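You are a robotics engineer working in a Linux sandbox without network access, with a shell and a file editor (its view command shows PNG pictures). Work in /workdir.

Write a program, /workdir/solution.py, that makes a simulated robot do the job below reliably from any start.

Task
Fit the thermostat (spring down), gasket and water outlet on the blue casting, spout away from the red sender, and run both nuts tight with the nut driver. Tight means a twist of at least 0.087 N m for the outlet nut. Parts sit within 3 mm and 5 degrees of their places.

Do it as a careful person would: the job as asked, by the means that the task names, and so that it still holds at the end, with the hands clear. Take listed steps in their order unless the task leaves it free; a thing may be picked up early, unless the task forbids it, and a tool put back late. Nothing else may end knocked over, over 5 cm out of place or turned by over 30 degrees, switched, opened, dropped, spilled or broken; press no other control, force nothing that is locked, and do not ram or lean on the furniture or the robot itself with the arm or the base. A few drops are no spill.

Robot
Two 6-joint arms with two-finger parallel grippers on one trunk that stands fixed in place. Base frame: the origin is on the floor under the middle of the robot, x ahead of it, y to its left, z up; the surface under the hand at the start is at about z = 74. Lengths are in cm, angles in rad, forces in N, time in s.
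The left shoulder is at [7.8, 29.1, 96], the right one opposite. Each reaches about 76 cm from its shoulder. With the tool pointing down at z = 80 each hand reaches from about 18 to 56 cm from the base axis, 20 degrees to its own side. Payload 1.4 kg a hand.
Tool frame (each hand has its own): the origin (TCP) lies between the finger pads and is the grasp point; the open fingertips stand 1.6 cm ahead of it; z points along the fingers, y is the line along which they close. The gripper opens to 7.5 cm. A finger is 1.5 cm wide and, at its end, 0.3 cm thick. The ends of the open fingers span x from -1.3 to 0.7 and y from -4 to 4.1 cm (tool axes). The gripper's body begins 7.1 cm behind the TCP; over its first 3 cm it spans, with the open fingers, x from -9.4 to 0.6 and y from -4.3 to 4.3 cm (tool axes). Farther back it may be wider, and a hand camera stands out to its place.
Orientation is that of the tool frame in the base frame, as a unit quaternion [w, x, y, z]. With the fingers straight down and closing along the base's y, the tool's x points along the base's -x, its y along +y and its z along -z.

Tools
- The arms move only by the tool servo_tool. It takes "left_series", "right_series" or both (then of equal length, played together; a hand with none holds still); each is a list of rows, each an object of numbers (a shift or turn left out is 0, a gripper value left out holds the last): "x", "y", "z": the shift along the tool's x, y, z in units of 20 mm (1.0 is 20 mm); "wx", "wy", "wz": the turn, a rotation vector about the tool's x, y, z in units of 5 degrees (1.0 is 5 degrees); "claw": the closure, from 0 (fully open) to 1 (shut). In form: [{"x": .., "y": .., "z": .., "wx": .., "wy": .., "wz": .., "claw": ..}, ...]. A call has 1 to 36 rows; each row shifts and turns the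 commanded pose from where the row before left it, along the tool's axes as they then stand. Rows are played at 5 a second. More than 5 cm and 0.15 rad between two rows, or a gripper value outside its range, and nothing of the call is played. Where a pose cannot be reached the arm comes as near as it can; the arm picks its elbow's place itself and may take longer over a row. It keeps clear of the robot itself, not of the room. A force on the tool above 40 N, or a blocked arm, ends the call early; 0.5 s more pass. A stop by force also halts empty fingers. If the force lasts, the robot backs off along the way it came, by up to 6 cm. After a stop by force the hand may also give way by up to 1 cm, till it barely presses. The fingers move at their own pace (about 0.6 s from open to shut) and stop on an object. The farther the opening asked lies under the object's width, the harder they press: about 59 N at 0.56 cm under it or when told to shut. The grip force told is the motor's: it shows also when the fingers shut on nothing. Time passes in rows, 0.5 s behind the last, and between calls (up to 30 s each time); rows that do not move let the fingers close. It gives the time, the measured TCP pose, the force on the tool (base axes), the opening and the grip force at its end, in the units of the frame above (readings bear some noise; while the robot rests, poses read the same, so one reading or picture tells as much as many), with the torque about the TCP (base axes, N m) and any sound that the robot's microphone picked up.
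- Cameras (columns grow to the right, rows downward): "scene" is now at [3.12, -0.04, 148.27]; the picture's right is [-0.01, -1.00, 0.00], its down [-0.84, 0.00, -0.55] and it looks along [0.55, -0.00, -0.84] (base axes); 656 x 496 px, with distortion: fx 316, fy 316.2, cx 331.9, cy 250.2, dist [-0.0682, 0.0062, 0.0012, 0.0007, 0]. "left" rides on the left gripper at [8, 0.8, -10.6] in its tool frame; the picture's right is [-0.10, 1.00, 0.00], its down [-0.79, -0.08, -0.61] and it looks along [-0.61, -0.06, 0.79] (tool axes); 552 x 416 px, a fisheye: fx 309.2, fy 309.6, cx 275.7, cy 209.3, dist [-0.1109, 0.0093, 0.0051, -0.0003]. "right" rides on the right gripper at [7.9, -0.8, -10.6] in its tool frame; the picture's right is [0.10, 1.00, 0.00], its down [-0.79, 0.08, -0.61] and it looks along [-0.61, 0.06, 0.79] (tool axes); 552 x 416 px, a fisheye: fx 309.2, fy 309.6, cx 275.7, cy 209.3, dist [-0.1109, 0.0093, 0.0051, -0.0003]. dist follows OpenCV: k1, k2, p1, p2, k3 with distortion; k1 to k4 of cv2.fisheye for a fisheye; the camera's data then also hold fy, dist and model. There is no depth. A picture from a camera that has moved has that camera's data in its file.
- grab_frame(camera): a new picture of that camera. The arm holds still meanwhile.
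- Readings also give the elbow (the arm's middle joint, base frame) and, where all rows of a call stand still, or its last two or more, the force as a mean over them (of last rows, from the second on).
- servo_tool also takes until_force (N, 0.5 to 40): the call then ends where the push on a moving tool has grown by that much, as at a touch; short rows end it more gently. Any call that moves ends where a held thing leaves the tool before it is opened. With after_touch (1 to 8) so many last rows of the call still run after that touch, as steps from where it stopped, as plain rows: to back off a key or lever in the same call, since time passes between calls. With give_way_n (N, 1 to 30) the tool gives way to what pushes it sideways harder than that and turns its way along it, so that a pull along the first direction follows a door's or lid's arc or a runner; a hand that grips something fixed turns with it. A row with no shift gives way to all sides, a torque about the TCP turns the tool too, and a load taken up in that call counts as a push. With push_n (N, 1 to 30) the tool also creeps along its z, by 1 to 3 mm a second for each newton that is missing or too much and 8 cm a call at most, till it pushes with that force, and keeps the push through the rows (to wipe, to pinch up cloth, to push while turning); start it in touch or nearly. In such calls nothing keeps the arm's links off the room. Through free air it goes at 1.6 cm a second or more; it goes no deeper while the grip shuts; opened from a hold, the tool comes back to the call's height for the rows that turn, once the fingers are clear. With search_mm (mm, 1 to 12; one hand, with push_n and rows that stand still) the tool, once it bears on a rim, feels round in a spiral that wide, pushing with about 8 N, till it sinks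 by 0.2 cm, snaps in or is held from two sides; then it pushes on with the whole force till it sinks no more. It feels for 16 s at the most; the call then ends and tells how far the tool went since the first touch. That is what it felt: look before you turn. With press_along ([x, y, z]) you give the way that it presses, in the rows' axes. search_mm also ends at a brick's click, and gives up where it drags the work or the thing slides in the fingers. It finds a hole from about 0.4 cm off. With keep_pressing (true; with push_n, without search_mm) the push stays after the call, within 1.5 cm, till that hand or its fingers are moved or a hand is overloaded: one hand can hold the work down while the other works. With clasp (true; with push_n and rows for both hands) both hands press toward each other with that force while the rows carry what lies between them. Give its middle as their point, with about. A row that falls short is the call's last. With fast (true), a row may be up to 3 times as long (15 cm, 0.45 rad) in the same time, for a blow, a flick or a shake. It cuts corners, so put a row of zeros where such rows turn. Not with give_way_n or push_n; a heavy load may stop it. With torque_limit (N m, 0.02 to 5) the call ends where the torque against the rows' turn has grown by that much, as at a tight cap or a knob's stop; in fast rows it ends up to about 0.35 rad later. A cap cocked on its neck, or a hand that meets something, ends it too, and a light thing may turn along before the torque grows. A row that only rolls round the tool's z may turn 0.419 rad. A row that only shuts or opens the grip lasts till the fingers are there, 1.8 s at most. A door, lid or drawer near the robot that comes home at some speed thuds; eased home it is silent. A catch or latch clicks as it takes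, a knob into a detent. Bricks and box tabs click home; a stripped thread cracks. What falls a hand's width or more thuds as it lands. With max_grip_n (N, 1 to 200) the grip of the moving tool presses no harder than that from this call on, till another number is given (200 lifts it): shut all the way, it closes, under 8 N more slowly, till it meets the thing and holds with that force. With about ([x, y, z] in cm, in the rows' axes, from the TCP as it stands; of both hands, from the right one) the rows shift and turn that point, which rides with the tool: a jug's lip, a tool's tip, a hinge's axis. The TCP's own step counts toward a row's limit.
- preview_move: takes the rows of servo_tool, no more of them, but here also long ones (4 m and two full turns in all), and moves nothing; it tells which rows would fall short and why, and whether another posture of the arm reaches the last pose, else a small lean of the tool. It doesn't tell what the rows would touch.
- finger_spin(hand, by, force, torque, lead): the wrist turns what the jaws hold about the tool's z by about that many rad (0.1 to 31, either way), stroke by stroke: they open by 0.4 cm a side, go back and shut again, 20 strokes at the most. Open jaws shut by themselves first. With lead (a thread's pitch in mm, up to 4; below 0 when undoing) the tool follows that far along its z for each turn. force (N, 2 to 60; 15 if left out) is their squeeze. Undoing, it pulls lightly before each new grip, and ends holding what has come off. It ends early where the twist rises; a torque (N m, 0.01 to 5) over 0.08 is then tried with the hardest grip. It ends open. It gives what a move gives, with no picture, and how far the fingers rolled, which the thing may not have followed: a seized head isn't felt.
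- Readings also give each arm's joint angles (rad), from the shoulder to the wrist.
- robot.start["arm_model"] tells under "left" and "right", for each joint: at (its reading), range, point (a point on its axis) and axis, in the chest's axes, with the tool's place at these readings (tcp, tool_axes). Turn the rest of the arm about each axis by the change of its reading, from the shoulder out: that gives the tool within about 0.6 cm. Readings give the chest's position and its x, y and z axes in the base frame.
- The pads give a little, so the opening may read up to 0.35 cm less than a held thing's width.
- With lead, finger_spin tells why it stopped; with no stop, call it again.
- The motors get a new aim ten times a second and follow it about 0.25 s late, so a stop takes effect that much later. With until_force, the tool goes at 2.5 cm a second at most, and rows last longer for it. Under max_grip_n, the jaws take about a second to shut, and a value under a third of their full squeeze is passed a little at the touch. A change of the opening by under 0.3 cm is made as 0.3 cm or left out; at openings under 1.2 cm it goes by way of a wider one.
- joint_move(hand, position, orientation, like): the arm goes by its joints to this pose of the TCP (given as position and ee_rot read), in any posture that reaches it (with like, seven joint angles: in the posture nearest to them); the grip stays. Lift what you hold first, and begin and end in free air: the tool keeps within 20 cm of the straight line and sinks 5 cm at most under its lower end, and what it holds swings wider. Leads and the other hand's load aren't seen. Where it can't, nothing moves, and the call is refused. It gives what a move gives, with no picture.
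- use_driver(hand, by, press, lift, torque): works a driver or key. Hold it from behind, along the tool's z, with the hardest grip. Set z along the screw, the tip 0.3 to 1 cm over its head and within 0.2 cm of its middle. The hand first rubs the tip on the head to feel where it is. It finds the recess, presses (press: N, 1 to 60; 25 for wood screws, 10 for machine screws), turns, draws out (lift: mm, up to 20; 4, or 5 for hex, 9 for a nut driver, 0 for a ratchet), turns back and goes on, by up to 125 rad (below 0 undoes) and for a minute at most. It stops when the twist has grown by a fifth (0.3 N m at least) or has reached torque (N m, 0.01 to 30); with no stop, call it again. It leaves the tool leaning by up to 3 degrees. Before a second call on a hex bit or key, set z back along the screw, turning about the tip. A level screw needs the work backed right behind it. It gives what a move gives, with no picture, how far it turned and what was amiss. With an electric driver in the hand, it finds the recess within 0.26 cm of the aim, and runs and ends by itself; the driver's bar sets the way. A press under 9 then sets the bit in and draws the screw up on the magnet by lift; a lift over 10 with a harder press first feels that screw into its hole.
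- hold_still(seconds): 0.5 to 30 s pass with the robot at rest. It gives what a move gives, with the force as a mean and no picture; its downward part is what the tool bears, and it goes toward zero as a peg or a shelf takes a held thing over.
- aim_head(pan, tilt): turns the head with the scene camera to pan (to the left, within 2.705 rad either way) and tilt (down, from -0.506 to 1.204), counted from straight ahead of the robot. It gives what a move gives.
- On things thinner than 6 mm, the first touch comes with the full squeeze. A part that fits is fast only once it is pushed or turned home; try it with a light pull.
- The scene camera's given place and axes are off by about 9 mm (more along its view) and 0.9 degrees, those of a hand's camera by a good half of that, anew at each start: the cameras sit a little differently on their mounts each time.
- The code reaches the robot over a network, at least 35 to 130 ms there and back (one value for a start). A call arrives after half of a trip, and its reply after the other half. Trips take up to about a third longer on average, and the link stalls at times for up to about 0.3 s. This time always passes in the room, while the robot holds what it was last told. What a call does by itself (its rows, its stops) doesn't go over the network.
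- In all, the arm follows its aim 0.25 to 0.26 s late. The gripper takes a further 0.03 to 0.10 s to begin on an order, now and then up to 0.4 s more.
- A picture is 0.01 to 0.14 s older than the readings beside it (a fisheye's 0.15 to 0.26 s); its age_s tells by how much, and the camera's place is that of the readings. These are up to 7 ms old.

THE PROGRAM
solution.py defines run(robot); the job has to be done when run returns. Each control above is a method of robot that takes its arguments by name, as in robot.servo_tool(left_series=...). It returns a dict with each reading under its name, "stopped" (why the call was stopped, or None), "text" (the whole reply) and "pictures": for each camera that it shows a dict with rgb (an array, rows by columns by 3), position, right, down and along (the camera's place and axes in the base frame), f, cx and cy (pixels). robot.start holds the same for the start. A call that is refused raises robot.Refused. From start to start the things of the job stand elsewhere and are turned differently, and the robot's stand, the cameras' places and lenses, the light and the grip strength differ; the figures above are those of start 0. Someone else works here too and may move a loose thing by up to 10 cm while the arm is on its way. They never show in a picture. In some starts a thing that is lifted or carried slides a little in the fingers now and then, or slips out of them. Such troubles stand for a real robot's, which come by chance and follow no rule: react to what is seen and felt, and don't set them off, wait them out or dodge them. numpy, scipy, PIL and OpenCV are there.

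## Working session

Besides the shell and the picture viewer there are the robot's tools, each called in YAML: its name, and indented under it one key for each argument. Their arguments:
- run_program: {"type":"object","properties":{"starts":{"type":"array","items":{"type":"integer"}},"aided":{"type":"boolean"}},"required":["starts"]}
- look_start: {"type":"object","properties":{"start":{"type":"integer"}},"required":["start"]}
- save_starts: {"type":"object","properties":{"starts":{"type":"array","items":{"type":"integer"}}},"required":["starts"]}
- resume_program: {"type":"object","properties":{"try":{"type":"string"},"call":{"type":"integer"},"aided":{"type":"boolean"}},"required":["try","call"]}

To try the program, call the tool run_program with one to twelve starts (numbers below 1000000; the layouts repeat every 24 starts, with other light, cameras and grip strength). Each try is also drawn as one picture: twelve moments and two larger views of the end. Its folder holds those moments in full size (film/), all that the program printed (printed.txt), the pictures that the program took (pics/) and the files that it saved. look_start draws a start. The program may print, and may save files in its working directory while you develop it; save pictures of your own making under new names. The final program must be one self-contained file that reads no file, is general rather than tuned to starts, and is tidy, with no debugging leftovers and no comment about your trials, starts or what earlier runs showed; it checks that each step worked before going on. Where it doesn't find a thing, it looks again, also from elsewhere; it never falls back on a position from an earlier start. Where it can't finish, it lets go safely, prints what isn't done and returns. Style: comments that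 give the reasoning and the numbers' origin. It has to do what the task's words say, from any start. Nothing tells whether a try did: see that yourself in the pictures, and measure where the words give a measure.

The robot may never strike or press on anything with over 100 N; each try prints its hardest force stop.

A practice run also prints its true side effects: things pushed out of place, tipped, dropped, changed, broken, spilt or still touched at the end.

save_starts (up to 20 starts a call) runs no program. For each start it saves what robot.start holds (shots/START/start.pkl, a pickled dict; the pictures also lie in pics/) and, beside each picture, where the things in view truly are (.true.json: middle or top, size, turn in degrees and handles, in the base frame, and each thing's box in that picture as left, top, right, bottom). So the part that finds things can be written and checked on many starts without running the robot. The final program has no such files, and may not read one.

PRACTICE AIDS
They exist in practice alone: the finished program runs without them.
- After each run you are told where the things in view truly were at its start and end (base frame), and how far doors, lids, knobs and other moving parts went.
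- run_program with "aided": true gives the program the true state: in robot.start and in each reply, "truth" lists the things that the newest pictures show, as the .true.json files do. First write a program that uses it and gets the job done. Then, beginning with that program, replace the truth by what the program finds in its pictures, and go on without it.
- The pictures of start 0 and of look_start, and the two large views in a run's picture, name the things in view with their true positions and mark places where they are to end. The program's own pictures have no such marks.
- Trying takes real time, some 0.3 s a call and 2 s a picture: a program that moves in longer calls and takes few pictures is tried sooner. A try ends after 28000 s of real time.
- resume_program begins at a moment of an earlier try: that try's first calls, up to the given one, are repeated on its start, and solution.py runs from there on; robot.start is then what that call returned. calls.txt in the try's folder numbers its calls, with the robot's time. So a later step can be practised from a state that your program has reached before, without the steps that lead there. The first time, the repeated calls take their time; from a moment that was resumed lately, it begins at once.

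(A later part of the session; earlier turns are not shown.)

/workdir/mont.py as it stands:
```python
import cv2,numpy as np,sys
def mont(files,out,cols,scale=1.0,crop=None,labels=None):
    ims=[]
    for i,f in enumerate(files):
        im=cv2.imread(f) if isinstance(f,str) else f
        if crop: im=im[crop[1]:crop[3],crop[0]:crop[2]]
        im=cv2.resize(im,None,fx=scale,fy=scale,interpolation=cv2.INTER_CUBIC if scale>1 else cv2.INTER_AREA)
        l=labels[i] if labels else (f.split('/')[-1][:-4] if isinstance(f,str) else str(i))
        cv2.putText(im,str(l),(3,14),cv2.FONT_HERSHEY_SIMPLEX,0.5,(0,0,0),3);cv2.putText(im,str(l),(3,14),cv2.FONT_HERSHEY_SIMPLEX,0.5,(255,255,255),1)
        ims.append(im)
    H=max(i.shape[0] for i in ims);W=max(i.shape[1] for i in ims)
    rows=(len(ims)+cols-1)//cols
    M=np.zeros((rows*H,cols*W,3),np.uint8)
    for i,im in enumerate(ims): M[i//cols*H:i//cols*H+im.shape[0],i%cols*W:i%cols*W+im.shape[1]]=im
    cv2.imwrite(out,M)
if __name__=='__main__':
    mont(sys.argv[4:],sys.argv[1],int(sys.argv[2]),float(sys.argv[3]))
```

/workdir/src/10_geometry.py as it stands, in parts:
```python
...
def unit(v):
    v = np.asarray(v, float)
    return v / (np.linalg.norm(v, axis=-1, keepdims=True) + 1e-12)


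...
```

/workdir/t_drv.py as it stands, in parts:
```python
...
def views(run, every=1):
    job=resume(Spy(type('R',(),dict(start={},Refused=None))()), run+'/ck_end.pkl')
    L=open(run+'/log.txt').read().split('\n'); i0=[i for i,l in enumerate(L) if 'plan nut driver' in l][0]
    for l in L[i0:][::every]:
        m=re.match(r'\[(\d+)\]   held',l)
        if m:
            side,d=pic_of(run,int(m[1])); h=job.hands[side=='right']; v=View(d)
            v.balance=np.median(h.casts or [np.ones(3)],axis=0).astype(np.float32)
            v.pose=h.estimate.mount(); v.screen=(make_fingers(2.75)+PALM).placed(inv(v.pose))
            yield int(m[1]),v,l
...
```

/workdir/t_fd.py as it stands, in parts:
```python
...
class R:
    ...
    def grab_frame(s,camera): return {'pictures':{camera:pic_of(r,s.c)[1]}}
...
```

View /workdir/runs/052_start109/film.png

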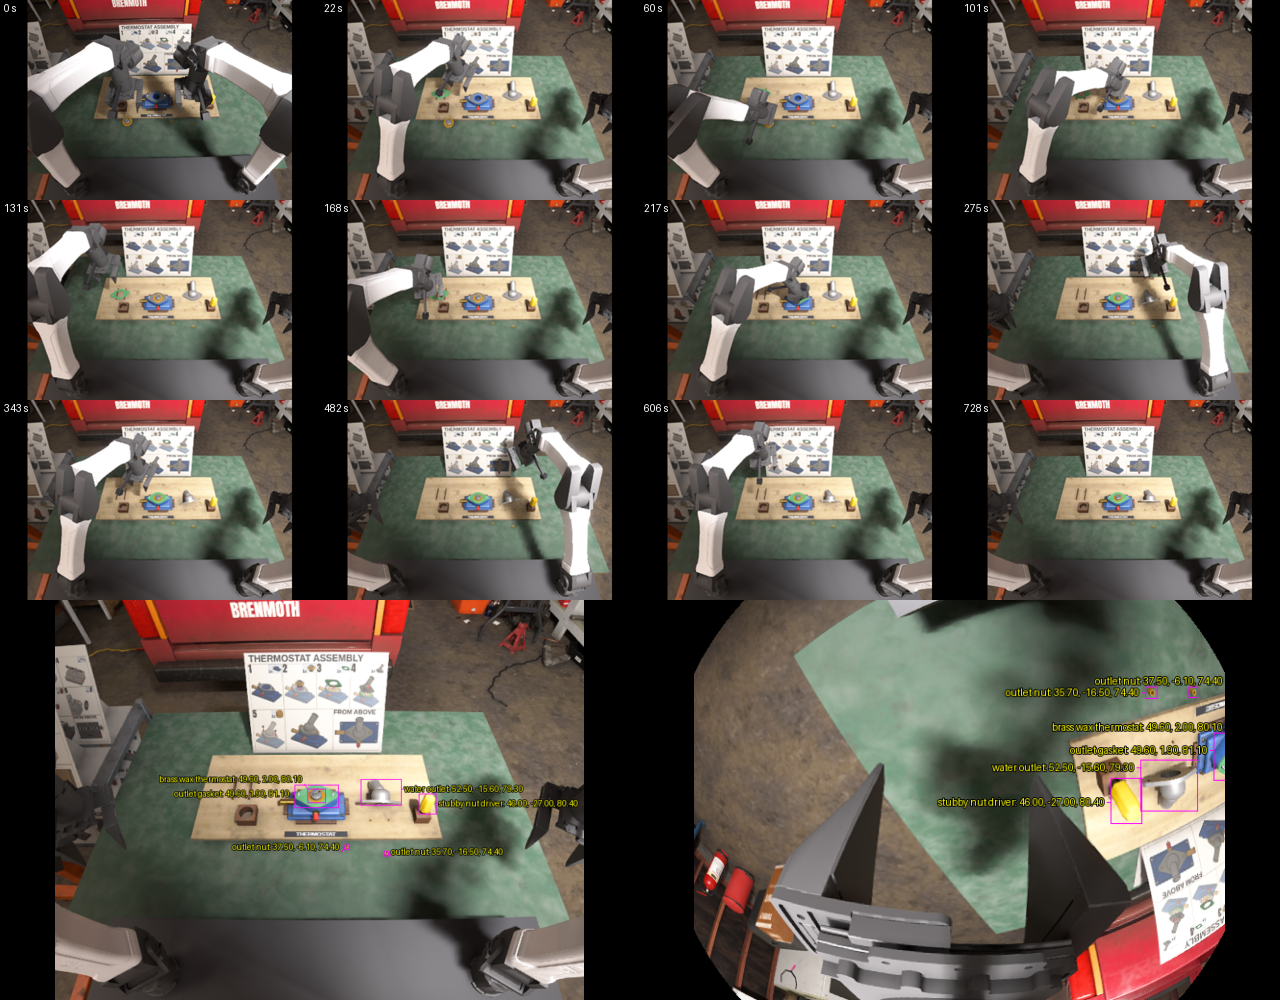

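```bash
cd /workdir && python -c "
from mont import mont
import cv2
fs=['runs/052_start109/pics/%s.png'%n for n in ('022_right','138_right','140_right','143_right','145_right','147_right')]
mont([cv2.imread(f)[::-1,::-1].copy() for f in fs],'v/m.png',3,1,labels=[f[-13:-4] for f in fs])"; ls runs/052_start109/film
```

```text
00_0s.png
01_22s.png
02_60s.png
03_101s.png
04_131s.png
05_168s.png
06_217s.png
07_275s.png
08_343s.png
09_482s.png
10_606s.png
11_728s.png
```

View /workdir/v/m.png

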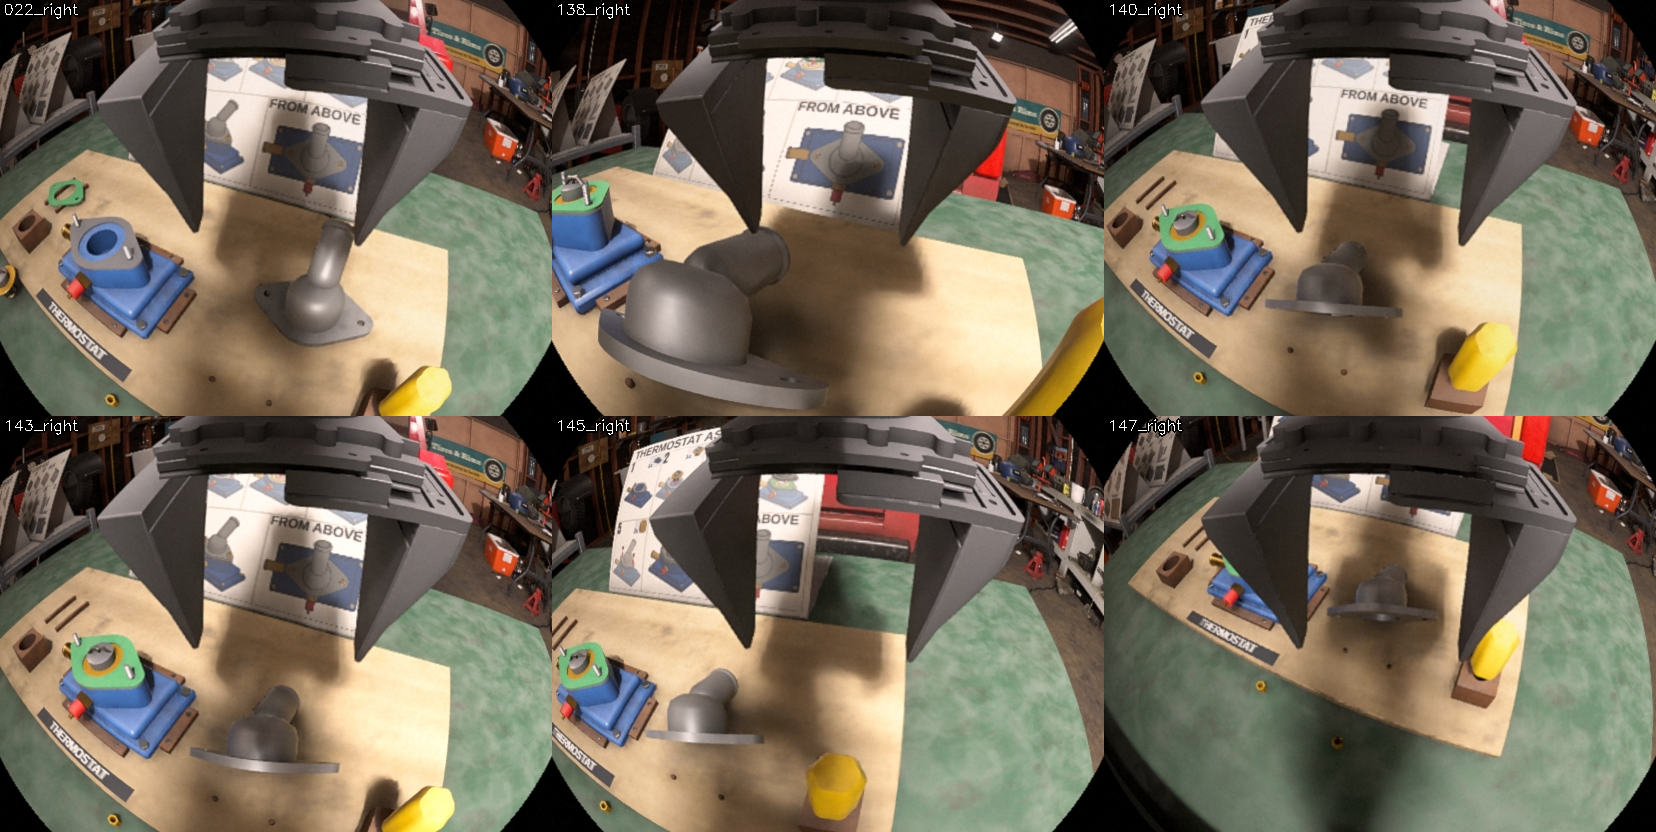

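```bash
cd /workdir && for f in runs/03[0137]*/log.txt; do awk -v f=$f '/^==/{step=$2} /plan /{p=$3} /pick /{n++} /FAIL/ && /left the tool|slid|not in the hand/{s=s " | s" step " " p " " (($0 ~ /slid/) ? "slid" : "out r" $10)} END{print f, n, s}' $f; done | sed 's/runs\///; s/\/log.txt//' | cut -c1-200
```

```text
030_start0 6 
030_start1 6 
030_start17 7 
030_start18 6 
030_start19 5 
030_start20 3 
030_start21 4 
030_start23 8 
030_start3 6 
030_start4 2 
030_start5 6 
030_start9 5 
031_start24 4  | s1 gasket out r8
031_start25 5  | s1 gasket out r10 | s1 gasket out r7
031_start27 11 
031_start28 8  | s1 gasket out r4 | s4 nut slid
031_start30 7  | s1 gasket out r6
031_start31 6  | s4 nut slid
031_start32 7  | s4 nut slid | s4 nut slid
031_start33 10  | s1 gasket out r6 | s1 gasket out r5
031_start34 6  | s4 nut slid | s4 nut slid | s4 nut slid | s4 nut slid | s4 nut slid | s4 nut slid
031_start43 8  | s4 nut slid | s4 nut slid | s4 nut slid | s4 nut slid | s4 nut slid
031_start44 8  | s3 nut out r2 | s3 nut out r1 | s3 nut out r2 | s3 nut out r1 | s4 nut slid | s4 nut slid
031_start45 8 
033_start24 6 
033_start25 6 
033_start27 7 
033_start28 10  | s1 gasket out r21 | s3 nut slid
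033_start32 7 
033_start33 9  | s4 nut out r3
033_start34 9  | s6 nut out r5
033_start43 7 
033_start50 6 
033_start53 7  | s1 gasket out r7 | s5 nut out r6
033_start59 6 
033_start9 11  | s1 gasket out r4 | s1 gasket out r12 | s4 nut out r1 | s4 nut out r4
037_start24 7 
037_start27 7 
037_start32 7 
037_start43 7 
037_start53 7  | s1 gasket out r9
037_start60 7 
037_start61 6  | s1 gasket out r4
037_start62 7  | s2 outlet slid
037_start63 8  | s5 nut out r7
037_start64 6 
037_start65 8  | s1 gasket out r10
037_start66 6 
```

```bash
cd /workdir && cat > solution.py <<'EOF'
def run(robot):
    import numpy as np
    from scipy.spatial.transform import Rotation
    s = robot.start
    w, x, y, z = s['right_ee_rot']
    R = Rotation.from_quat([x, y, z, w]).as_matrix()
    up = R[2] / 2
    ahead = R[:, 2] * [1, 1, 0]; ahead = R.T @ (ahead / np.linalg.norm(ahead)) / 2
    def mv(v, n=1, **k):
        r = robot.servo_tool(right_series=[dict(x=v[0] / n, y=v[1] / n, z=v[2] / n, **k)] * n, max_grip_n=200)
        t = robot.grab_frame(camera='right')
        print(r['right_position'], r['right_opening'], r['right_grip_force'], r['right_ft_force'], r['stopped'], [(t['centre'], t['yaw'], t['tilt']) for t in t['truth'] if 'water outlet' in t['name']])
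    mv(0 * up, 4, claw=0.1)
    mv(0.45 * ahead - 0.15 * up, 3)
    mv(0 * up, 5, claw=1)
    for k in range(12): mv(0.25 * up)
EOF
```

```text
(no output)
```

resume_program:
  try: "052_start105"
  call: 104
  aided: true

```text
start 105: the program ran to its end; ended at 248 s after 30 calls; force stops 0; side effects: th outlet is still touched; picture: runs/055_start105/film.png
truly, at the start (base frame, cm): brass wax thermostat middle [38.1, 8.2, 75.8], turned -93.0 degrees; outlet gasket middle [56.0, 24.0, 76.4], turned -90.0 degrees; water outlet middle [57.7, -15.4, 79.2], turned 66.0 degrees; outlet nut middle [39.0, -16.4, 74.5], turned 95.0 degrees; outlet nut middle [35.6, -11.1, 74.4], turned -144.0 degrees; stubby nut driver middle [46.0, -27.0, 80.4], turned -90.0 degrees; water jacket casting middle [48.7, 3.0, 79.0], turned -90.0 degrees; thermostat parts board middle [54.5, 2.0, 76.2], turned -90.0 degrees
truly, at the end (base frame, cm): brass wax thermostat middle [49.6, 2.0, 80.1], turned -115.0 degrees; outlet gasket middle [49.6, 1.9, 81.1], turned -90.0 degrees; water outlet middle [57.4, -15.2, 81.5], turned 68.0 degrees; outlet nut middle [35.6, -11.1, 74.4], turned -144.0 degrees; stubby nut driver middle [46.0, -27.0, 80.4], turned -90.0 degrees; thermostat parts board middle [54.5, 2.0, 76.2], turned -90.0 degrees; water jacket casting middle [48.7, 3.0, 79.0], turned -90.0 degrees; thermostat leaflet middle [81.0, 2.0, 87.3], turned -90.0 degrees
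[58.44, -15.53, 78.39] 6.78 0.1 [-0.4, 0.4, -0.4] None [([57.8, -15.3, 79.2], 67.0, 0)]
[59.02, -15.59, 78.37] 6.78 0.0 [-8.4, -3.2, 0.6] None [([57.8, -15.3, 79.2], 67.0, 0)]
[59.01, -15.58, 78.34] 5.07 57.5 [-3.0, 0.5, 1.7] None [([57.8, -15.1, 79.2], 68.0, 0)]
[59.02, -15.61, 78.41] 5.07 58.2 [-3.1, -0.8, -1.5] None [([57.8, -15.1, 79.2], 68.0, 0)]
[58.92, -15.58, 78.53] 5.07 57.8 [8.2, 2.7, -3.8] None [([57.7, -15.1, 79.3], 68.0, 0)]
[58.87, -15.64, 78.65] 5.07 57.8 [10.3, 2.8, -4.4] None [([57.6, -15.2, 79.4], 68.0, 1)]
[58.7, -15.73, 78.85] 5.07 57.4 [5.3, 2.0, -3.3] None [([57.4, -15.2, 79.6], 68.0, 1)]
[58.65, -15.69, 79.0] 5.07 57.9 [2.7, 0.7, -4.6] None [([57.4, -15.2, 79.8], 68.0, 1)]
[58.73, -15.66, 79.36] 5.07 57.7 [-0.5, -0.3, -3.5] None [([57.5, -15.2, 80.1], 68.0, 1)]
[58.67, -15.71, 79.59] 5.07 57.3 [-0.4, 0.1, -3.2] None [([57.4, -15.2, 80.3], 68.0, 1)]
[58.65, -15.68, 79.73] 5.07 58.0 [1.3, 0.1, -4.8] None [([57.4, -15.2, 80.5], 68.0, 1)]
[58.7, -15.68, 79.98] 5.07 58.2 [0.2, -0.5, -4.0] None [([57.5, -15.2, 80.7], 68.0, 1)]
[58.69, -15.7, 80.36] 5.07 57.3 [6.5, 2.9, -3.4] None [([57.5, -15.2, 81.1], 68.0, 1)]
[58.66, -15.66, 80.64] 5.07 57.6 [6.6, 3.6, -2.8] None [([57.4, -15.2, 81.4], 68.0, 1)]
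[58.62, -15.73, 80.77] 5.07 57.3 [0.6, 0.2, -3.8] None [([57.4, -15.2, 81.5], 68.0, 1)]
```

```bash
cd /workdir && cat > solution.py <<'EOF'
def run(robot):
    import numpy as np
    from scipy.spatial.transform import Rotation
    s = robot.start
    w, x, y, z = s['right_ee_rot']
    R = Rotation.from_quat([x, y, z, w]).as_matrix()
    up = R[2] / 2
    ahead = R[:, 2] * [1, 1, 0]; ahead = R.T @ (ahead / np.linalg.norm(ahead)) / 2
    def mv(v, n=1, **k):
        r = robot.servo_tool(right_series=[dict(x=v[0] / n, y=v[1] / n, z=v[2] / n, **k)] * n, max_grip_n=200)
        t = robot.grab_frame(camera='right')
        print(r['right_position'], r['right_opening'], r['right_grip_force'], r['right_ft_force'], r['stopped'], [(t['centre'], t['yaw'], t['tilt']) for t in t['truth'] if 'water outlet' in t['name']])
    mv(0 * up, 4, claw=0.1)
    mv(0 * ahead, 3)
    mv(0 * up, 5, claw=1)
    for k in range(12): mv(0.25 * up)
EOF
```

```text
(no output)
```

resume_program:
  try: "052_start105"
  call: 104
  aided: true

```text
start 105: the program ran to its end; ended at 248 s after 30 calls; force stops 0; side effects: th outlet is still touched; picture: runs/056_start105/film.png
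truly, at the start (base frame, cm): brass wax thermostat middle [38.1, 8.2, 75.8], turned -93.0 degrees; outlet gasket middle [56.0, 24.0, 76.4], turned -90.0 degrees; water outlet middle [57.7, -15.4, 79.2], turned 66.0 degrees; outlet nut middle [39.0, -16.4, 74.5], turned 95.0 degrees; outlet nut middle [35.6, -11.1, 74.4], turned -144.0 degrees; stubby nut driver middle [46.0, -27.0, 80.4], turned -90.0 degrees; water jacket casting middle [48.7, 3.0, 79.0], turned -90.0 degrees; thermostat parts board middle [54.5, 2.0, 76.2], turned -90.0 degrees
truly, at the end (base frame, cm): brass wax thermostat middle [49.6, 2.0, 80.1], turned -115.0 degrees; outlet gasket middle [49.6, 1.9, 81.1], turned -90.0 degrees; water outlet middle [57.5, -15.4, 81.7], turned 67.0 degrees; outlet nut middle [35.6, -11.1, 74.4], turned -144.0 degrees; stubby nut driver middle [46.0, -27.0, 80.4], turned -90.0 degrees; thermostat parts board middle [54.5, 2.0, 76.2], turned -90.0 degrees; water jacket casting middle [48.7, 3.0, 79.0], turned -90.0 degrees; thermostat leaflet middle [81.0, 2.0, 87.3], turned -90.0 degrees
[58.44, -15.53, 78.39] 6.78 0.1 [-0.4, 0.4, -0.4] None [([57.8, -15.3, 79.2], 67.0, 0)]
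[58.44, -15.53, 78.39] 6.78 0.0 [0.8, 0.3, 0.0] None [([57.8, -15.3, 79.2], 67.0, 0)]
[58.44, -15.54, 78.39] 5.08 57.5 [0.0, 0.4, 0.6] None [([57.8, -15.3, 79.2], 67.0, 0)]
[58.46, -15.55, 78.44] 5.08 58.1 [-1.2, -0.7, -1.4] None [([57.8, -15.3, 79.2], 67.0, 0)]
[58.38, -15.57, 78.5] 5.08 57.7 [-0.4, -0.4, -3.9] None [([57.7, -15.3, 79.3], 67.0, 0)]
[58.27, -15.59, 78.76] 5.08 57.9 [7.2, 2.0, -3.1] None [([57.6, -15.3, 79.5], 67.0, 1)]
[58.19, -15.56, 78.9] 5.08 57.5 [-0.6, -0.5, -4.1] None [([57.5, -15.4, 79.7], 67.0, 1)]
[58.23, -15.61, 79.19] 5.08 57.7 [-0.7, -1.0, -4.2] None [([57.5, -15.4, 80.0], 67.0, 1)]
[58.19, -15.57, 79.43] 5.08 57.4 [4.6, 2.1, -5.2] None [([57.5, -15.4, 80.2], 67.0, 1)]
[58.24, -15.55, 79.79] 5.08 57.2 [8.4, 2.8, -3.5] None [([57.6, -15.3, 80.5], 67.0, 1)]
[58.23, -15.59, 79.91] 5.08 57.8 [0.6, -0.9, -4.1] None [([57.5, -15.4, 80.6], 67.0, 1)]
[58.19, -15.54, 80.12] 5.08 57.7 [-0.1, 0.2, -3.5] None [([57.5, -15.4, 80.9], 67.0, 1)]
[58.15, -15.61, 80.37] 5.08 58.7 [-1.9, -0.9, -4.2] None [([57.5, -15.4, 81.1], 67.0, 1)]
[58.13, -15.57, 80.65] 5.08 57.7 [0.4, 0.2, -4.1] None [([57.4, -15.4, 81.4], 67.0, 1)]
[58.18, -15.59, 80.97] 5.08 57.9 [8.9, 2.7, -4.2] None [([57.5, -15.4, 81.7], 67.0, 1)]
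```

```bash
cd /workdir && cat > t_rest.py <<'EOF'
from dev import *
P=np.vstack([s[3] for s in OUTLET.solids])
P=P[ConvexHull(P).vertices]
def rests(c):
    out={}
    rng=np.random.default_rng(0)
    for k in range(400):
        u=unit(rng.normal(size=3))
        h=lambda u: -((P-c)@u.T).min(0)
        for step in (.05,)*80+(.02,)*40+(.005,)*30:
            cand=unit(u+step*rng.normal(size=(30,3))*.5); cand=np.vstack([cand,u]); u=cand[h(cand).argmin()]
        tilt=np.arccos(u[2])/DEG; to=np.arctan2(-u[1],-u[0])/DEG*(tilt>3)
        key=(round(tilt/8)*8,round(to/15)*15); out.setdefault(key,[]).append((tilt,to,h(u)))
    for k,v in sorted(out.items()): print(len(v),np.mean(v,0).round(1))
for c in ([.6,0,1.7],[.9,0,2.1],[1.3,0,2.6]): print(c); rests(np.array(c))
EOF
python t_rest.py; cat src/20_vision.py | sed -n 1,120p
```

```text
[0.6, 0, 1.7]
201 [0.  0.  1.7]
67 [ 139.4 -129.4    2.9]
63 [139.4 129.4   2.9]
13 [ 147.7 -163.1    2.9]
11 [ 146.6 -151.3    2.9]
9 [ 144.  -140.6    2.9]
10 [144.  140.6   2.9]
11 [146.6 151.2   2.9]
15 [147.8 163.1   2.9]
[0.9, 0, 2.1]
104 [0.  0.  2.1]
3 [ 65.7 -26.2   3.5]
25 [ 62.6 -14.2   3.5]
29 [61.2 -0.6  3.5]
27 [62.7 14.9  3.5]
1 [65.7 26.2  3.5]
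5 [ 68.5 -32.9   3.5]
3 [68.5 32.9  3.5]
57 [ 139.4 -129.4    2.7]
64 [139.4 129.4   2.7]
2 [ 147.8 -163.2    2.7]
27 [ 146.6 -151.1    2.7]
15 [ 144.  -140.6    2.7]
7 [144.  140.7   2.7]
26 [146.6 151.1   2.7]
5 [147.8 163.1   2.7]
[1.3, 0, 2.6]
76 [0.  0.  2.6]
7 [ 65.7 -26.2   3.4]
17 [ 62.9 -16.1   3.4]
16 [61.2 -2.8  3.4]
14 [63.  16.6  3.4]
2 [65.7 26.3  3.4]
26 [ 68.5 -32.9   3.4]
27 [68.5 32.9  3.4]
3 [118.1  -0.    5.5]
23 [ 139.4 -129.4    2.5]
27 [139.4 129.4   2.5]
68 [ 146.6 -151.1    2.5]
13 [ 144.  -140.6    2.5]
13 [144.  140.6   2.5]
68 [146.6 151.1   2.5]


# ---------------------------------------------------------------- shapes

def ring(radius, z=0.0, n=24, start=0.0):
    a = start + np.arange(n) * 2 * np.pi / n
    return np.c_[radius * np.cos(a), radius * np.sin(a), np.full(n, float(z))]


def lathe(profile, n=24, start=0.0):
    """Corner points of a body of revolution; the profile lists (radius, z)."""
    return np.vstack([ring(r, z, n, start) for r, z in profile])


def box(xs, ys, zs):
    return np.array([[x, y, z] for x in xs for y in ys for z in zs], float)


def spaced(line, step):
    """Evenly spaced points along a polyline, with their directions."""
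    legs = np.diff(line, axis=0)
    ends = np.r_[0, np.cumsum(np.linalg.norm(legs, axis=1))]
    n = max(1, round(ends[-1] / step))
    s = (np.arange(n) + 0.5) * ends[-1] / n
    i = np.searchsorted(ends, s) - 1
    return line[i] + unit(legs[i]) * (s - ends[i])[:, None], unit(legs[i])


class Shape:
    """Convex solids, which hide things and are in the way, and the edges by which a camera knows them."""

    def __init__(self, step=0.15):
        self.step = step
        self.solids = []                  # (planes, middle, radius, corners)
        self.edges = np.zeros((0, 18))    # point, direction, two face normals, outward, sharp, paint, solid

    def _note(self, points, along, a, b, out, sharp, paint, solid):
        n = len(points)
        columns = [np.broadcast_to(c, (n, 3)) for c in (points, along, a, b, out)]
        self.edges = np.vstack([self.edges, np.column_stack(columns + [np.broadcast_to(c, n) for c in (sharp, paint, solid)])])

    def solid(self, corners, paint=None, creases=False, step=None):
        """Add a convex solid. With a paint its outline is looked for, with creases its sharp edges too."""
        hull = ConvexHull(corners)
        corners = hull.points
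        middle = (corners.min(0) + corners.max(0)) / 2
        planes = hull.equations[np.unique(hull.equations.round(4), axis=0, return_index=True)[1]]
        self.solids.append((planes, middle, np.linalg.norm(corners - middle, axis=1).max(), corners[hull.vertices]))
        if paint is not None:
            face, side = np.nonzero(hull.neighbors > np.arange(len(hull.simplices))[:, None])
            a, b = hull.equations[face, :3], hull.equations[hull.neighbors[face, side], :3]
            start, end = corners[hull.simplices[face, (side + 1) % 3]], corners[hull.simplices[face, (side + 2) % 3]]
            cos = (a * b).sum(1)
            count = np.where(cos < 0.99999, np.maximum(1, np.linalg.norm(end - start, axis=1) // (step or self.step)), 0).astype(int)
            i = np.repeat(np.arange(len(count)), count)
            s = (np.arange(len(i)) - np.repeat(np.cumsum(count) - count, count) + 0.5) / count[i]
            self._note(start[i] + (end - start)[i] * s[:, None], unit(end - start)[i], a[i], b[i], unit(a + b)[i],
                       creases & (cos[i] < 0.7), paint, len(self.solids) - 1)
        return self

    def line(self, points, normal, paint=0, closed=True, flip=False):
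        """Add an edge drawn on the last solid's face; the paint lies to its left, or with flip to its right."""
        points = np.asarray(points, float)
        p, along = spaced(np.vstack([points, points[:1]]) if closed else points, self.step)
        self._note(p, along, normal, normal, np.cross(along, normal) * (-1 if flip else 1), True, paint, len(self.solids) - 1)
        return self

    def placed(self, t):
        moved = Shape(self.step)
        rot, p = t[:3, :3], t[:3, 3]
        for planes, middle, radius, corners in self.solids:
            normals = planes[:, :3] @ rot.T
            moved.solids.append((np.c_[normals, planes[:, 3] - normals @ p], apply(t, middle), radius, apply(t, corners)))
        moved.edges = self.edges.copy()
        moved.edges[:, :15] = (self.edges[:, :15].reshape(-1, 3) @ rot.T).reshape(-1, 15)
        moved.edges[:, :3] += p
        return moved

    def __add__(self, other):
        both = Shape(self.step)
        both.solids = self.solids + other.solids
        both.edges = np.vstack([self.edges, other.edges])
        both.edges[len(self.edges):, 17] += len(self.solids)
        return both

    def of_paint(self, paint):
        part = Shape()
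        part.solids = [self.solids[int(i)] for i in np.unique(self.edges[self.edges[:, 16] == paint, 17])]
        return part

    def outline(self, eye):
        """The edges that face an eye: outlines, and sharp edges seen from both sides."""
        e = self.edges
        look = unit(eye - e[:, :3])
        a, b = (e[:, 6:9] * look).sum(1), (e[:, 9:12] * look).sum(1)
        rim = (a > 0) != (b > 0)
        keep = rim | ((e[:, 15] > 0) & (np.minimum(a, b) > 0.12))
        e = e[keep]
        e[~rim[keep] & (a != b)[keep], 16] = ANY         # a crease has the same paint on both sides
        return e

    def hides(self, points, eye, owner=None, margin=-0.03):
        """Which points have a solid (grown by the margin) between them and the eye."""
        hidden = np.zeros(len(points), bool)
        rays = points - eye
        length = np.linalg.norm(rays, axis=1) + 1e-9
        for k, (planes, middle, radius, _) in enumerate(self.solids):
            nearest = np.clip(rays @ (middle - eye) / length ** 2, 0, 1)
            near = ~hidden & (np.linalg.norm(eye + rays * nearest[:, None] - middle, axis=1) < radius + margin)
            if owner is not None:
                near &= owner != k
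            if near.any():
                outside, rate = planes[:, :3] @ eye + planes[:, 3] - margin, rays[near] @ planes[:, :3].T
                s = -outside / np.where(rate == 0, 1e-12, rate)
                hidden[near] = np.where(rate < 0, s, 0).max(1).clip(0) < np.where(rate >= 0, s, 1).min(1).clip(None, 1)
        return hidden

    def clearance(self, points, limit=7.0):
        """For each point, about how far it is outside all solids (negative inside), up to a limit."""
        flat = np.reshape(points, (-1, 3))
```

```bash
cd /workdir && sed -n 120,437p src/20_vision.py
```

```text
        flat = np.reshape(points, (-1, 3))
        least = np.full(len(flat), limit)
        low, high = flat.min(0) - limit, flat.max(0) + limit
        for planes, _, _, corners in self.solids:
            a, b = corners.min(0), corners.max(0)
            if (a < high).all() and (b > low).all():
                off = np.linalg.norm(np.maximum(0, np.maximum(a - flat, flat - b)), axis=1)
                near = np.flatnonzero(off < least.clip(1e-9))
                depth = (flat[near] @ planes[:, :3].T + planes[:, 3]).max(1)
                least[near] = np.minimum(least[near], np.where(off[near] > 0, np.maximum(depth, off[near]), depth))
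        return least.reshape(np.shape(points)[:-1])


# ---------------------------------------------------------------- pictures

def sample(image, uv):
    """Bilinear look-up at any array of pixel places."""
    flat = np.nan_to_num(uv).reshape(-1, 2).astype(np.float32)
    grid = np.vstack([flat, np.zeros((-len(flat) % 1024, 2), np.float32)]).reshape(-1, 1024, 2)
    values = cv2.remap(image, grid, None, cv2.INTER_LINEAR, borderMode=cv2.BORDER_REPLICATE)
    return values.reshape((-1,) + image.shape[2:])[:len(flat)].reshape(uv.shape[:-1] + image.shape[2:])


def ramp(x, low, high):
    return np.clip((x - low) / (high - low), 0, 1)


def unbleached(rgb):
    """The cameras wash out bright colours; with this curve the wood has one hue from shade to full light."""
    return rgb / (1 - rgb / 400)


ANY, WOOD, BLUE, GREEN, BRASS, GREY, BROWN, RED, DARK = range(9)


class View:
    """A picture with its lens, the camera's pose and whatever stands in front of it."""

    def __init__(self, picture):
        self.rgb = picture['rgb'].astype(np.float32)
        axes = np.c_[picture['right'], picture['down'], picture['along']]
        self.told = frame(picture['position'], Rotation.from_matrix(axes).as_matrix())
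        self.pose = self.told
        self.focal = np.array([picture['f'], picture.get('fy', picture['f'])])
        self.middle = np.array([picture['cx'], picture['cy']])
        self.dist = np.array(picture.get('dist', np.zeros(5)), float)
        self.fisheye = picture.get('model') == 'fisheye'
        self.screen = Shape()             # the own hand, in the camera's frame
        self.balance = np.ones(3, np.float32)
        self.maps = {}
        self.fit, self.strange = None, False      # how the scenery fits, and whether it is plainly elsewhere

    @property
    def eye(self):
        return self.pose[:3, 3]

    @cached_property
    def slopes(self):
        """How the brightness changes to the right and downward, as a share of itself."""
        light = cv2.GaussianBlur(np.log(self.rgb.mean(2) + 10), (0, 0), 1)
        return np.dstack([cv2.Sobel(light, -1, 1, 0), cv2.Sobel(light, -1, 0, 1)])

    def paint(self, paint, blur=0.0):
        """How much each pixel looks like a paint (0 to 1). Colours are told by hue alone, so shade doesn't matter."""
        if not self.maps:
            r, g, b = cv2.split(unbleached(cv2.GaussianBlur(self.rgb, (0, 0), 0.6)) * self.balance)
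            total = r + g + b + 8
            warm, yellow = (r - g) / total, (g - b) / total
            # The limits lie midway between the things' (warm, yellow): wood (0.09, 0.14), mat (-0.08, 0.11),
            # outlet (0.01, 0.05), brass (0.2, 0.27), gasket (-0.23, 0.25), casting (-0.11, -0.2), blocks (0.16, 0.11).
            self.maps = {(p, 0.0): m.astype(np.float32) for p, m in {
                WOOD: ramp(warm, -0.04, 0.01) * ramp(warm, 0.19, 0.15) * ramp(yellow, 0.05, 0.09) * ramp(yellow, 0.25, 0.2),
                BLUE: ramp(yellow, -0.02, -0.08),
                GREEN: ramp(warm, -0.11, -0.17) * ramp(yellow, 0.14, 0.2),
                BRASS: ramp(yellow, 0.175, 0.23) * ramp(warm, 0.02, 0.09),
                GREY: ramp(yellow, 0.11, 0.075) * ramp(yellow, -0.05, 0.0) * ramp(abs(warm - 0.03), 0.085, 0.05),
                BROWN: ramp(warm, 0.11, 0.14) * ramp(warm, 0.35, 0.28) * ramp(yellow, 0.18, 0.14),
                RED: ramp(warm, 0.25, 0.35),
                DARK: ramp(total / cv2.dilate(total, np.ones((15, 15))), 0.7, 0.4)}.items()}
        if (paint, blur) not in self.maps:
            self.maps[paint, blur] = cv2.GaussianBlur(self.maps[paint, 0.0], (0, 0), blur)
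        return self.maps[paint, blur]

    def cast(self, wood):
        """The gains that take out the camera's colour cast, given points that show bare wood; None if too few do."""
        colours = sample(self.rgb, self.pixels(wood[self.shows(wood)]))
        # Near white the colours are clipped and tell nothing.
        colours = unbleached(colours[(colours[:, 0] > 1.12 * colours[:, 2]) & (colours[:, 0] < 210)]) + 1
        if len(colours) > 40:
            return [0.44, 0.35, 0.21] / np.median(colours / colours.sum(1, keepdims=True), axis=0)
        return None

    def lens(self, p):
        k = self.dist
        if self.fisheye:
            r = np.hypot(p[..., 0], p[..., 1]) + 1e-12
            t = np.arctan2(r, p[..., 2])
            bent = t * np.polyval([k[3], k[2], k[1], k[0], 1], t * t)
            return p[..., :2] * (bent / r)[..., None] * self.focal + self.middle
        x, y = (np.clip(p[..., i] / np.maximum(p[..., 2], 1e-3), -1.6, 1.6) for i in (0, 1))
        r2 = x * x + y * y
        g = 1 + r2 * (k[0] + r2 * (k[1] + r2 * k[4]))
        return np.stack([x * g + 2 * k[2] * x * y + k[3] * (r2 + 2 * x * x),
                         y * g + k[2] * (r2 + 2 * y * y) + 2 * k[3] * x * y], -1) * self.focal + self.middle

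    def pixels(self, points):
        return self.lens((np.asarray(points, float) - self.eye) @ self.pose[:3, :3])

    def rays(self, uv):
        """Unit rays through pixels, by iterating the lens."""
        want = (np.reshape(uv, (-1, 2)) - self.middle) / self.focal
        guess = want.copy()
        for _ in range(20):
            r = np.linalg.norm(guess, axis=1, keepdims=True) + 1e-12
            ray = np.c_[guess * np.sin(r) / r, np.cos(r)] if self.fisheye else unit(np.c_[guess, np.ones(len(guess))])
            guess += want - (self.lens(ray) - self.middle) / self.focal
        return ray @ self.pose[:3, :3].T

    def on_level(self, uv, z):
        rays = self.rays(uv)
        return self.eye + rays * ((z - self.eye[2]) / np.minimum(rays[:, 2], -1e-3))[:, None]

    def inside(self, uv, border=4):
        # A fisheye's picture is a disc of 0.93 focal lengths in radius.
        within = (uv > border).all(-1) & (uv < np.array(self.rgb.shape[1::-1]) - 1 - border).all(-1)
        return within & (np.linalg.norm((uv - self.middle) / self.focal, axis=-1) < (0.9 if self.fisheye else 1.3))

    def shows(self, points, others=None):
        """Which points are in the picture and not behind the own hand or the other things."""
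        points = np.reshape(points, (-1, 3))
        seen = self.inside(self.pixels(points)) & ~self.screen.hides(apply(inv(self.pose), points), np.zeros(3), margin=0.08)
        return seen if others is None else seen & ~others.hides(points, self.eye)

    def patches(self, paint, size, others):
        """The middles (px) of the patches of a paint that are about `size` cm wide or more, but for known things."""
        cell = 0.15 if size < 1 else 0.3
        grid = np.stack(np.meshgrid(np.arange(-28, 21, cell), np.arange(-46, 46, cell), [-5.0]), -1)[:, :, 0]
        uv = self.pixels(grid)
        mask = (sample(self.paint(paint), uv) > 0.5) & self.inside(uv)
        mask[mask] = ~(others.hides(grid[mask], self.eye, margin=0.35)
                       | self.screen.hides(apply(inv(self.pose), grid[mask]), np.zeros(3), margin=0.3))

        def disc(width):
            return cv2.getStructuringElement(cv2.MORPH_ELLIPSE, (int(width / cell) | 1,) * 2)

        # Rings are closed up, except by the grey of the outlet, which has none and whose hue also shows in specks.
        mask = cv2.morphologyEx(mask.astype(np.uint8), cv2.MORPH_CLOSE, disc(0.3 if paint == GREY else 1.8 * size))
        count, labels, stats, _ = cv2.connectedComponentsWithStats(cv2.morphologyEx(mask, cv2.MORPH_OPEN, disc(0.7 * size)))
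        return [uv[labels == i].mean(0) for i in range(1, count) if stats[i, 4] * cell ** 2 < 25 * size ** 2]

    def edges_of(self, shape, t, others=None, cell=3.0):
        """The edges of a shape at pose t that this picture should show, about one per cell of pixels."""
        eye = apply(inv(t), self.eye)
        e = shape.outline(eye)
        uv = self.pixels(apply(t, e[:, :3]))
        keep = np.flatnonzero(self.inside(uv))
        e = e[keep[np.unique((uv[keep] // cell) @ [1, 1000], return_index=True)[1]]]
        e = e[~shape.hides(e[:, :3], eye, e[:, 17])]
        return e[self.shows(apply(t, e[:, :3]), others)]

    def normals(self, edges, t):
        """Where edges fall in the picture, and their outward normals there."""
        p = apply(t, edges[:, :3])
        uv = self.pixels(p)
        along = unit(self.pixels(p + 0.01 * edges[:, 3:6] @ t[:3, :3].T) - uv)
        normal = np.c_[along[:, 1], -along[:, 0]]
        out = self.pixels(p + 0.01 * edges[:, 12:15] @ t[:3, :3].T) - uv
        return uv, normal * np.where((normal * out).sum(1) < 0, -1, 1)[:, None]

    def steps(self, uv, normal, paints, reach):
        """The strongest steps in colour along each normal: their offsets (px) and strengths."""
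        s = np.arange(-np.ceil(reach) - 1, np.ceil(reach) + 1.1, 0.5)
        along = np.c_[-normal[:, 1], normal[:, 0]][:, None]
        places = uv[:, None] + s[:, None] * normal[:, None]
        profile = sum(sample(self.rgb, places + k * along) for k in (-0.8, 0, 0.8)) / 3
        slope = np.linalg.norm(profile[:, 2:] - profile[:, :-2], axis=2)
        a, b, c = slope[:, :-2], slope[:, 1:-1], slope[:, 2:]
        offset = s[2:-2] + 0.25 * (a - c) / np.minimum(a - 2 * b + c, -1e-6)
        # Below 3 grey levels a pixel a step is grain; beyond some 20 it is no surer for being stronger.
        strength = np.where((b >= a) & (b > c), ramp(b, 2.5, 6) * (0.4 + 0.6 * b / (b + 12)), 0)
        for paint in np.unique(paints[paints != ANY]):
            like = sample(self.paint(int(paint)), places[paints == paint])
            like = np.pad(like, ((0, 0), (2, 2)), 'edge')
            strength[paints == paint] *= 0.3 + 0.7 * ramp(like[:, :-8] - like[:, 8:], 0, 0.4)
        best = np.argsort(-strength, axis=1)[:, :3 if reach < 5 else 5]
        return np.take_along_axis(offset, best, 1), np.take_along_axis(strength, best, 1)


class Fit:
    """A pose found by edges: its change x from the guess, the covariance of x, and the share of edges met."""

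    def __init__(self, pose, x, cov, share, count, painted):
        self.pose, self.x, self.cov, self.share, self.count = pose, x, cov, share, count
        # Right fits meet 0.7 to 0.95 of their edges and have the paint inside; grain alone meets up to 0.45.
        self.merit = share * ramp(painted, 0.1, 0.4) * ramp(count, 8, 25)


def covariance(spread):
    return (np.diag(np.square(spread)) if np.ndim(spread) == 1 else spread) + 1e-10 * np.eye(6)


def fit_edges(shape, guess, views, prior, others=None, start=None, widest=6.0, weigh=None):
    """Slide a shape's edges onto the pictures' edges. The pose is guess @ screw(x), with x ~ N(0, prior)."""
    prior = covariance(prior)
    stiff = np.linalg.inv(prior)
    x = np.zeros(6) if start is None else np.array(start, float)
    cov, share, count, painted = prior, 0.0, 0, []
    reaches = [r for r in (14, 9, 6, 4, 3, 2) if r <= widest] + [2, 1.5]
    for k, reach in enumerate(reaches):
        t = guess @ screw(x)
        if k in (0, len(reaches) - 3):
            edges = [v.edges_of(shape, t, others) for v in views]
        nudged = [guess @ screw(x + 1e-4 * d) for d in np.eye(6)]
        jac, offsets, strengths, weights, painted = [], [], [], [], []
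        for v, e in zip(views, edges):
            if len(e):
                uv, normal = v.normals(e, t)
                jac.append(np.stack([((v.pixels(apply(n, e[:, :3])) - uv) * normal).sum(1) * 1e4 for n in nudged], 1))
                offset, strength = v.steps(uv, normal, e[:, 16], reach)
                offsets.append(offset)
                strengths.append(strength)
                weights.append(np.ones(len(e)) if weigh is None else weigh(e))
                if k == len(reaches) - 1:
                    for paint in set(e[:, 16]) - {ANY}:
                        inside = np.array([uv - 1.5 * normal, uv - 3 * normal])[:, e[:, 16] == paint]
                        painted += list(sample(v.paint(int(paint)), inside).max(0))
        if not jac:
            break
        jac, offsets, strengths, weights = (np.concatenate(a) for a in (jac, offsets, strengths, weights))
        dx = np.zeros(6)
        for width in np.geomspace(0.6 * reach, max(0.3 * reach, 0.55), 4):
            # Each edge point is shared among its candidate steps and the chance that none is right.
            match = strengths * np.exp(-0.5 * ((offsets - (jac @ dx)[:, None]) / width) ** 2)
            total = match.sum(1)
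            aim = (match * offsets).sum(1) / (total + 1e-9)
            # Neighbouring points err alike, so each counts as a reading with an error of 1.2 px.
            w = weights * total / (total + 0.15) / max(1.2, width) ** 2
            info = jac.T @ (jac * w[:, None])
            cov = np.linalg.inv(info + stiff)
            dx = cov @ (jac.T @ (w * aim) - stiff @ x)
        x = x + dx
        met = (strengths * np.exp(-0.5 * ((offsets - (jac @ dx)[:, None]) / 0.7) ** 2)).max(1)
        share, count = np.average(ramp(met, 0.05, 0.45), weights=weights + 1e-9), len(met)
    return Fit(guess @ screw(x), x, cov, share, count, np.mean(painted) if painted else 1.0)


def search_paint(shape, guess, views, prior, others=None):
    """Draw many poses from the prior and close in on those whose outline has the right colours on its inside.

    Returns the best change x from the guess (see fit_edges) and its score, from 0 to 1."""
    root = np.linalg.cholesky(covariance(prior))
    parts = []
    for v in views:
        e = v.edges_of(shape, guess, others)
        e = e[e[:, 16] != ANY]
        e = e[::len(e) // 400 + 1]
        if len(e):
            uv, normal = v.normals(e, guess)
            rate = np.stack([(v.pixels(apply(guess @ screw(1e-3 * d), e[:, :3])) - uv) * 1e3 for d in root.T])
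            parts += [(v, int(p), uv[i], normal[i], rate[:, i]) for p in np.unique(e[:, 16]) for i in [e[:, 16] == p]]
    if not parts:
        return np.zeros(6), 0.0
    reach = np.sqrt(np.median(np.concatenate([(rate ** 2).sum((0, 2)) for *_, rate in parts])))
    size = np.sqrt(np.concatenate([uv for _, _, uv, *_ in parts]).var(0).sum())
    dice = np.random.default_rng(0)
    z, spread = np.zeros((1, 6)), 1.3
    while True:
        z = np.vstack([z, z[dice.integers(len(z), size=1500)] + spread * dice.normal(size=(1500, 6))])
        blur = float(np.clip(round(min(0.3 * reach * spread, 0.3 * size)), 1, 10))
        score = 0
        for v, paint, uv, normal, rate in parts:
            places = uv + np.tensordot(z, rate, 1)
            colour = v.paint(paint, blur)
            score += (sample(colour, places - 1.5 * blur * normal) - sample(colour, places + 1.5 * blur * normal)).sum(1)
        score = score / sum(len(uv) for _, _, uv, *_ in parts)
        best = np.argsort(-score + 0.003 * (z * z).sum(1))[:20]
        z, spread = z[best], 0.6 * spread
        if reach * spread < 1.0:
            return root @ z[0], score[best[0]]


def search_edges(shape, guess, view, shifts, others=None):
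    """Of many shifts of a guess, the one that best lays its edges on slopes of brightness; returns a score and the pose."""
    e = view.edges_of(shape, guess, others, 4.0)
    if len(e) < 8:
        return 0.0, guess
    uv = view.pixels(apply(guess, e[:, :3]) + shifts[:, None])
    across = abs((sample(view.slopes, uv) * view.normals(e, guess)[1]).sum(2))
    score = (np.minimum(across, 0.8) * view.inside(uv)).mean(1)
    return score.max(), frame(shifts[score.argmax()]) @ guess


def locate(shape, guess, views, prior, others=None, weigh=None, draws=6):
    """Fit edges from several beginnings, since parallel edges a few pixels apart can trap a single fit."""
    prior = covariance(prior)
    starts = [None, search_paint(shape, guess, views, prior, others)[0]]
    starts += list(np.random.default_rng(1).multivariate_normal(np.zeros(6), prior, draws))
    fits = [fit_edges(shape, guess, views, prior, others, x, 4, weigh) for x in starts]
    most = max(f.count for f in fits)
    return max(fits, key=lambda f: f.share * min(f.count, 0.8 * most) - 0.3 * f.x @ np.linalg.solve(prior, f.x))


def sweep(shape, guess, view, paint, reach):
    """Slide a guess over the table to where its outline best encloses the paint; returns a score and the pose."""
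    e = shape.outline(apply(inv(guess), view.eye))
    e = e[e[:, 16] == paint]
    e = e[::len(e) // 120 + 1]
    e = e[~shape.hides(e[:, :3], apply(inv(guess), view.eye), e[:, 17])]
    if not len(e):
        return 0.0, guess
    uv, normal = view.normals(e, guess)
    rate = np.stack([view.pixels(apply(guess, e[:, :3]) + 0.1 * d) - uv for d in (X, Y)]) * 10
    steps = np.linspace(-reach, reach, 15)
    shifts = np.stack(np.meshgrid(steps, steps), -1).reshape(-1, 2)
    blur = float(np.clip(round(abs(rate).mean() * reach / 5), 1, 6))
    places, colour = uv + np.tensordot(shifts, rate, 1), view.paint(paint, blur)
    score = (sample(colour, places - 1.5 * blur * normal) - sample(colour, places + 1.5 * blur * normal)).mean(1)
    return score.max(), shift(*shifts[score.argmax()], 0) @ guess
```

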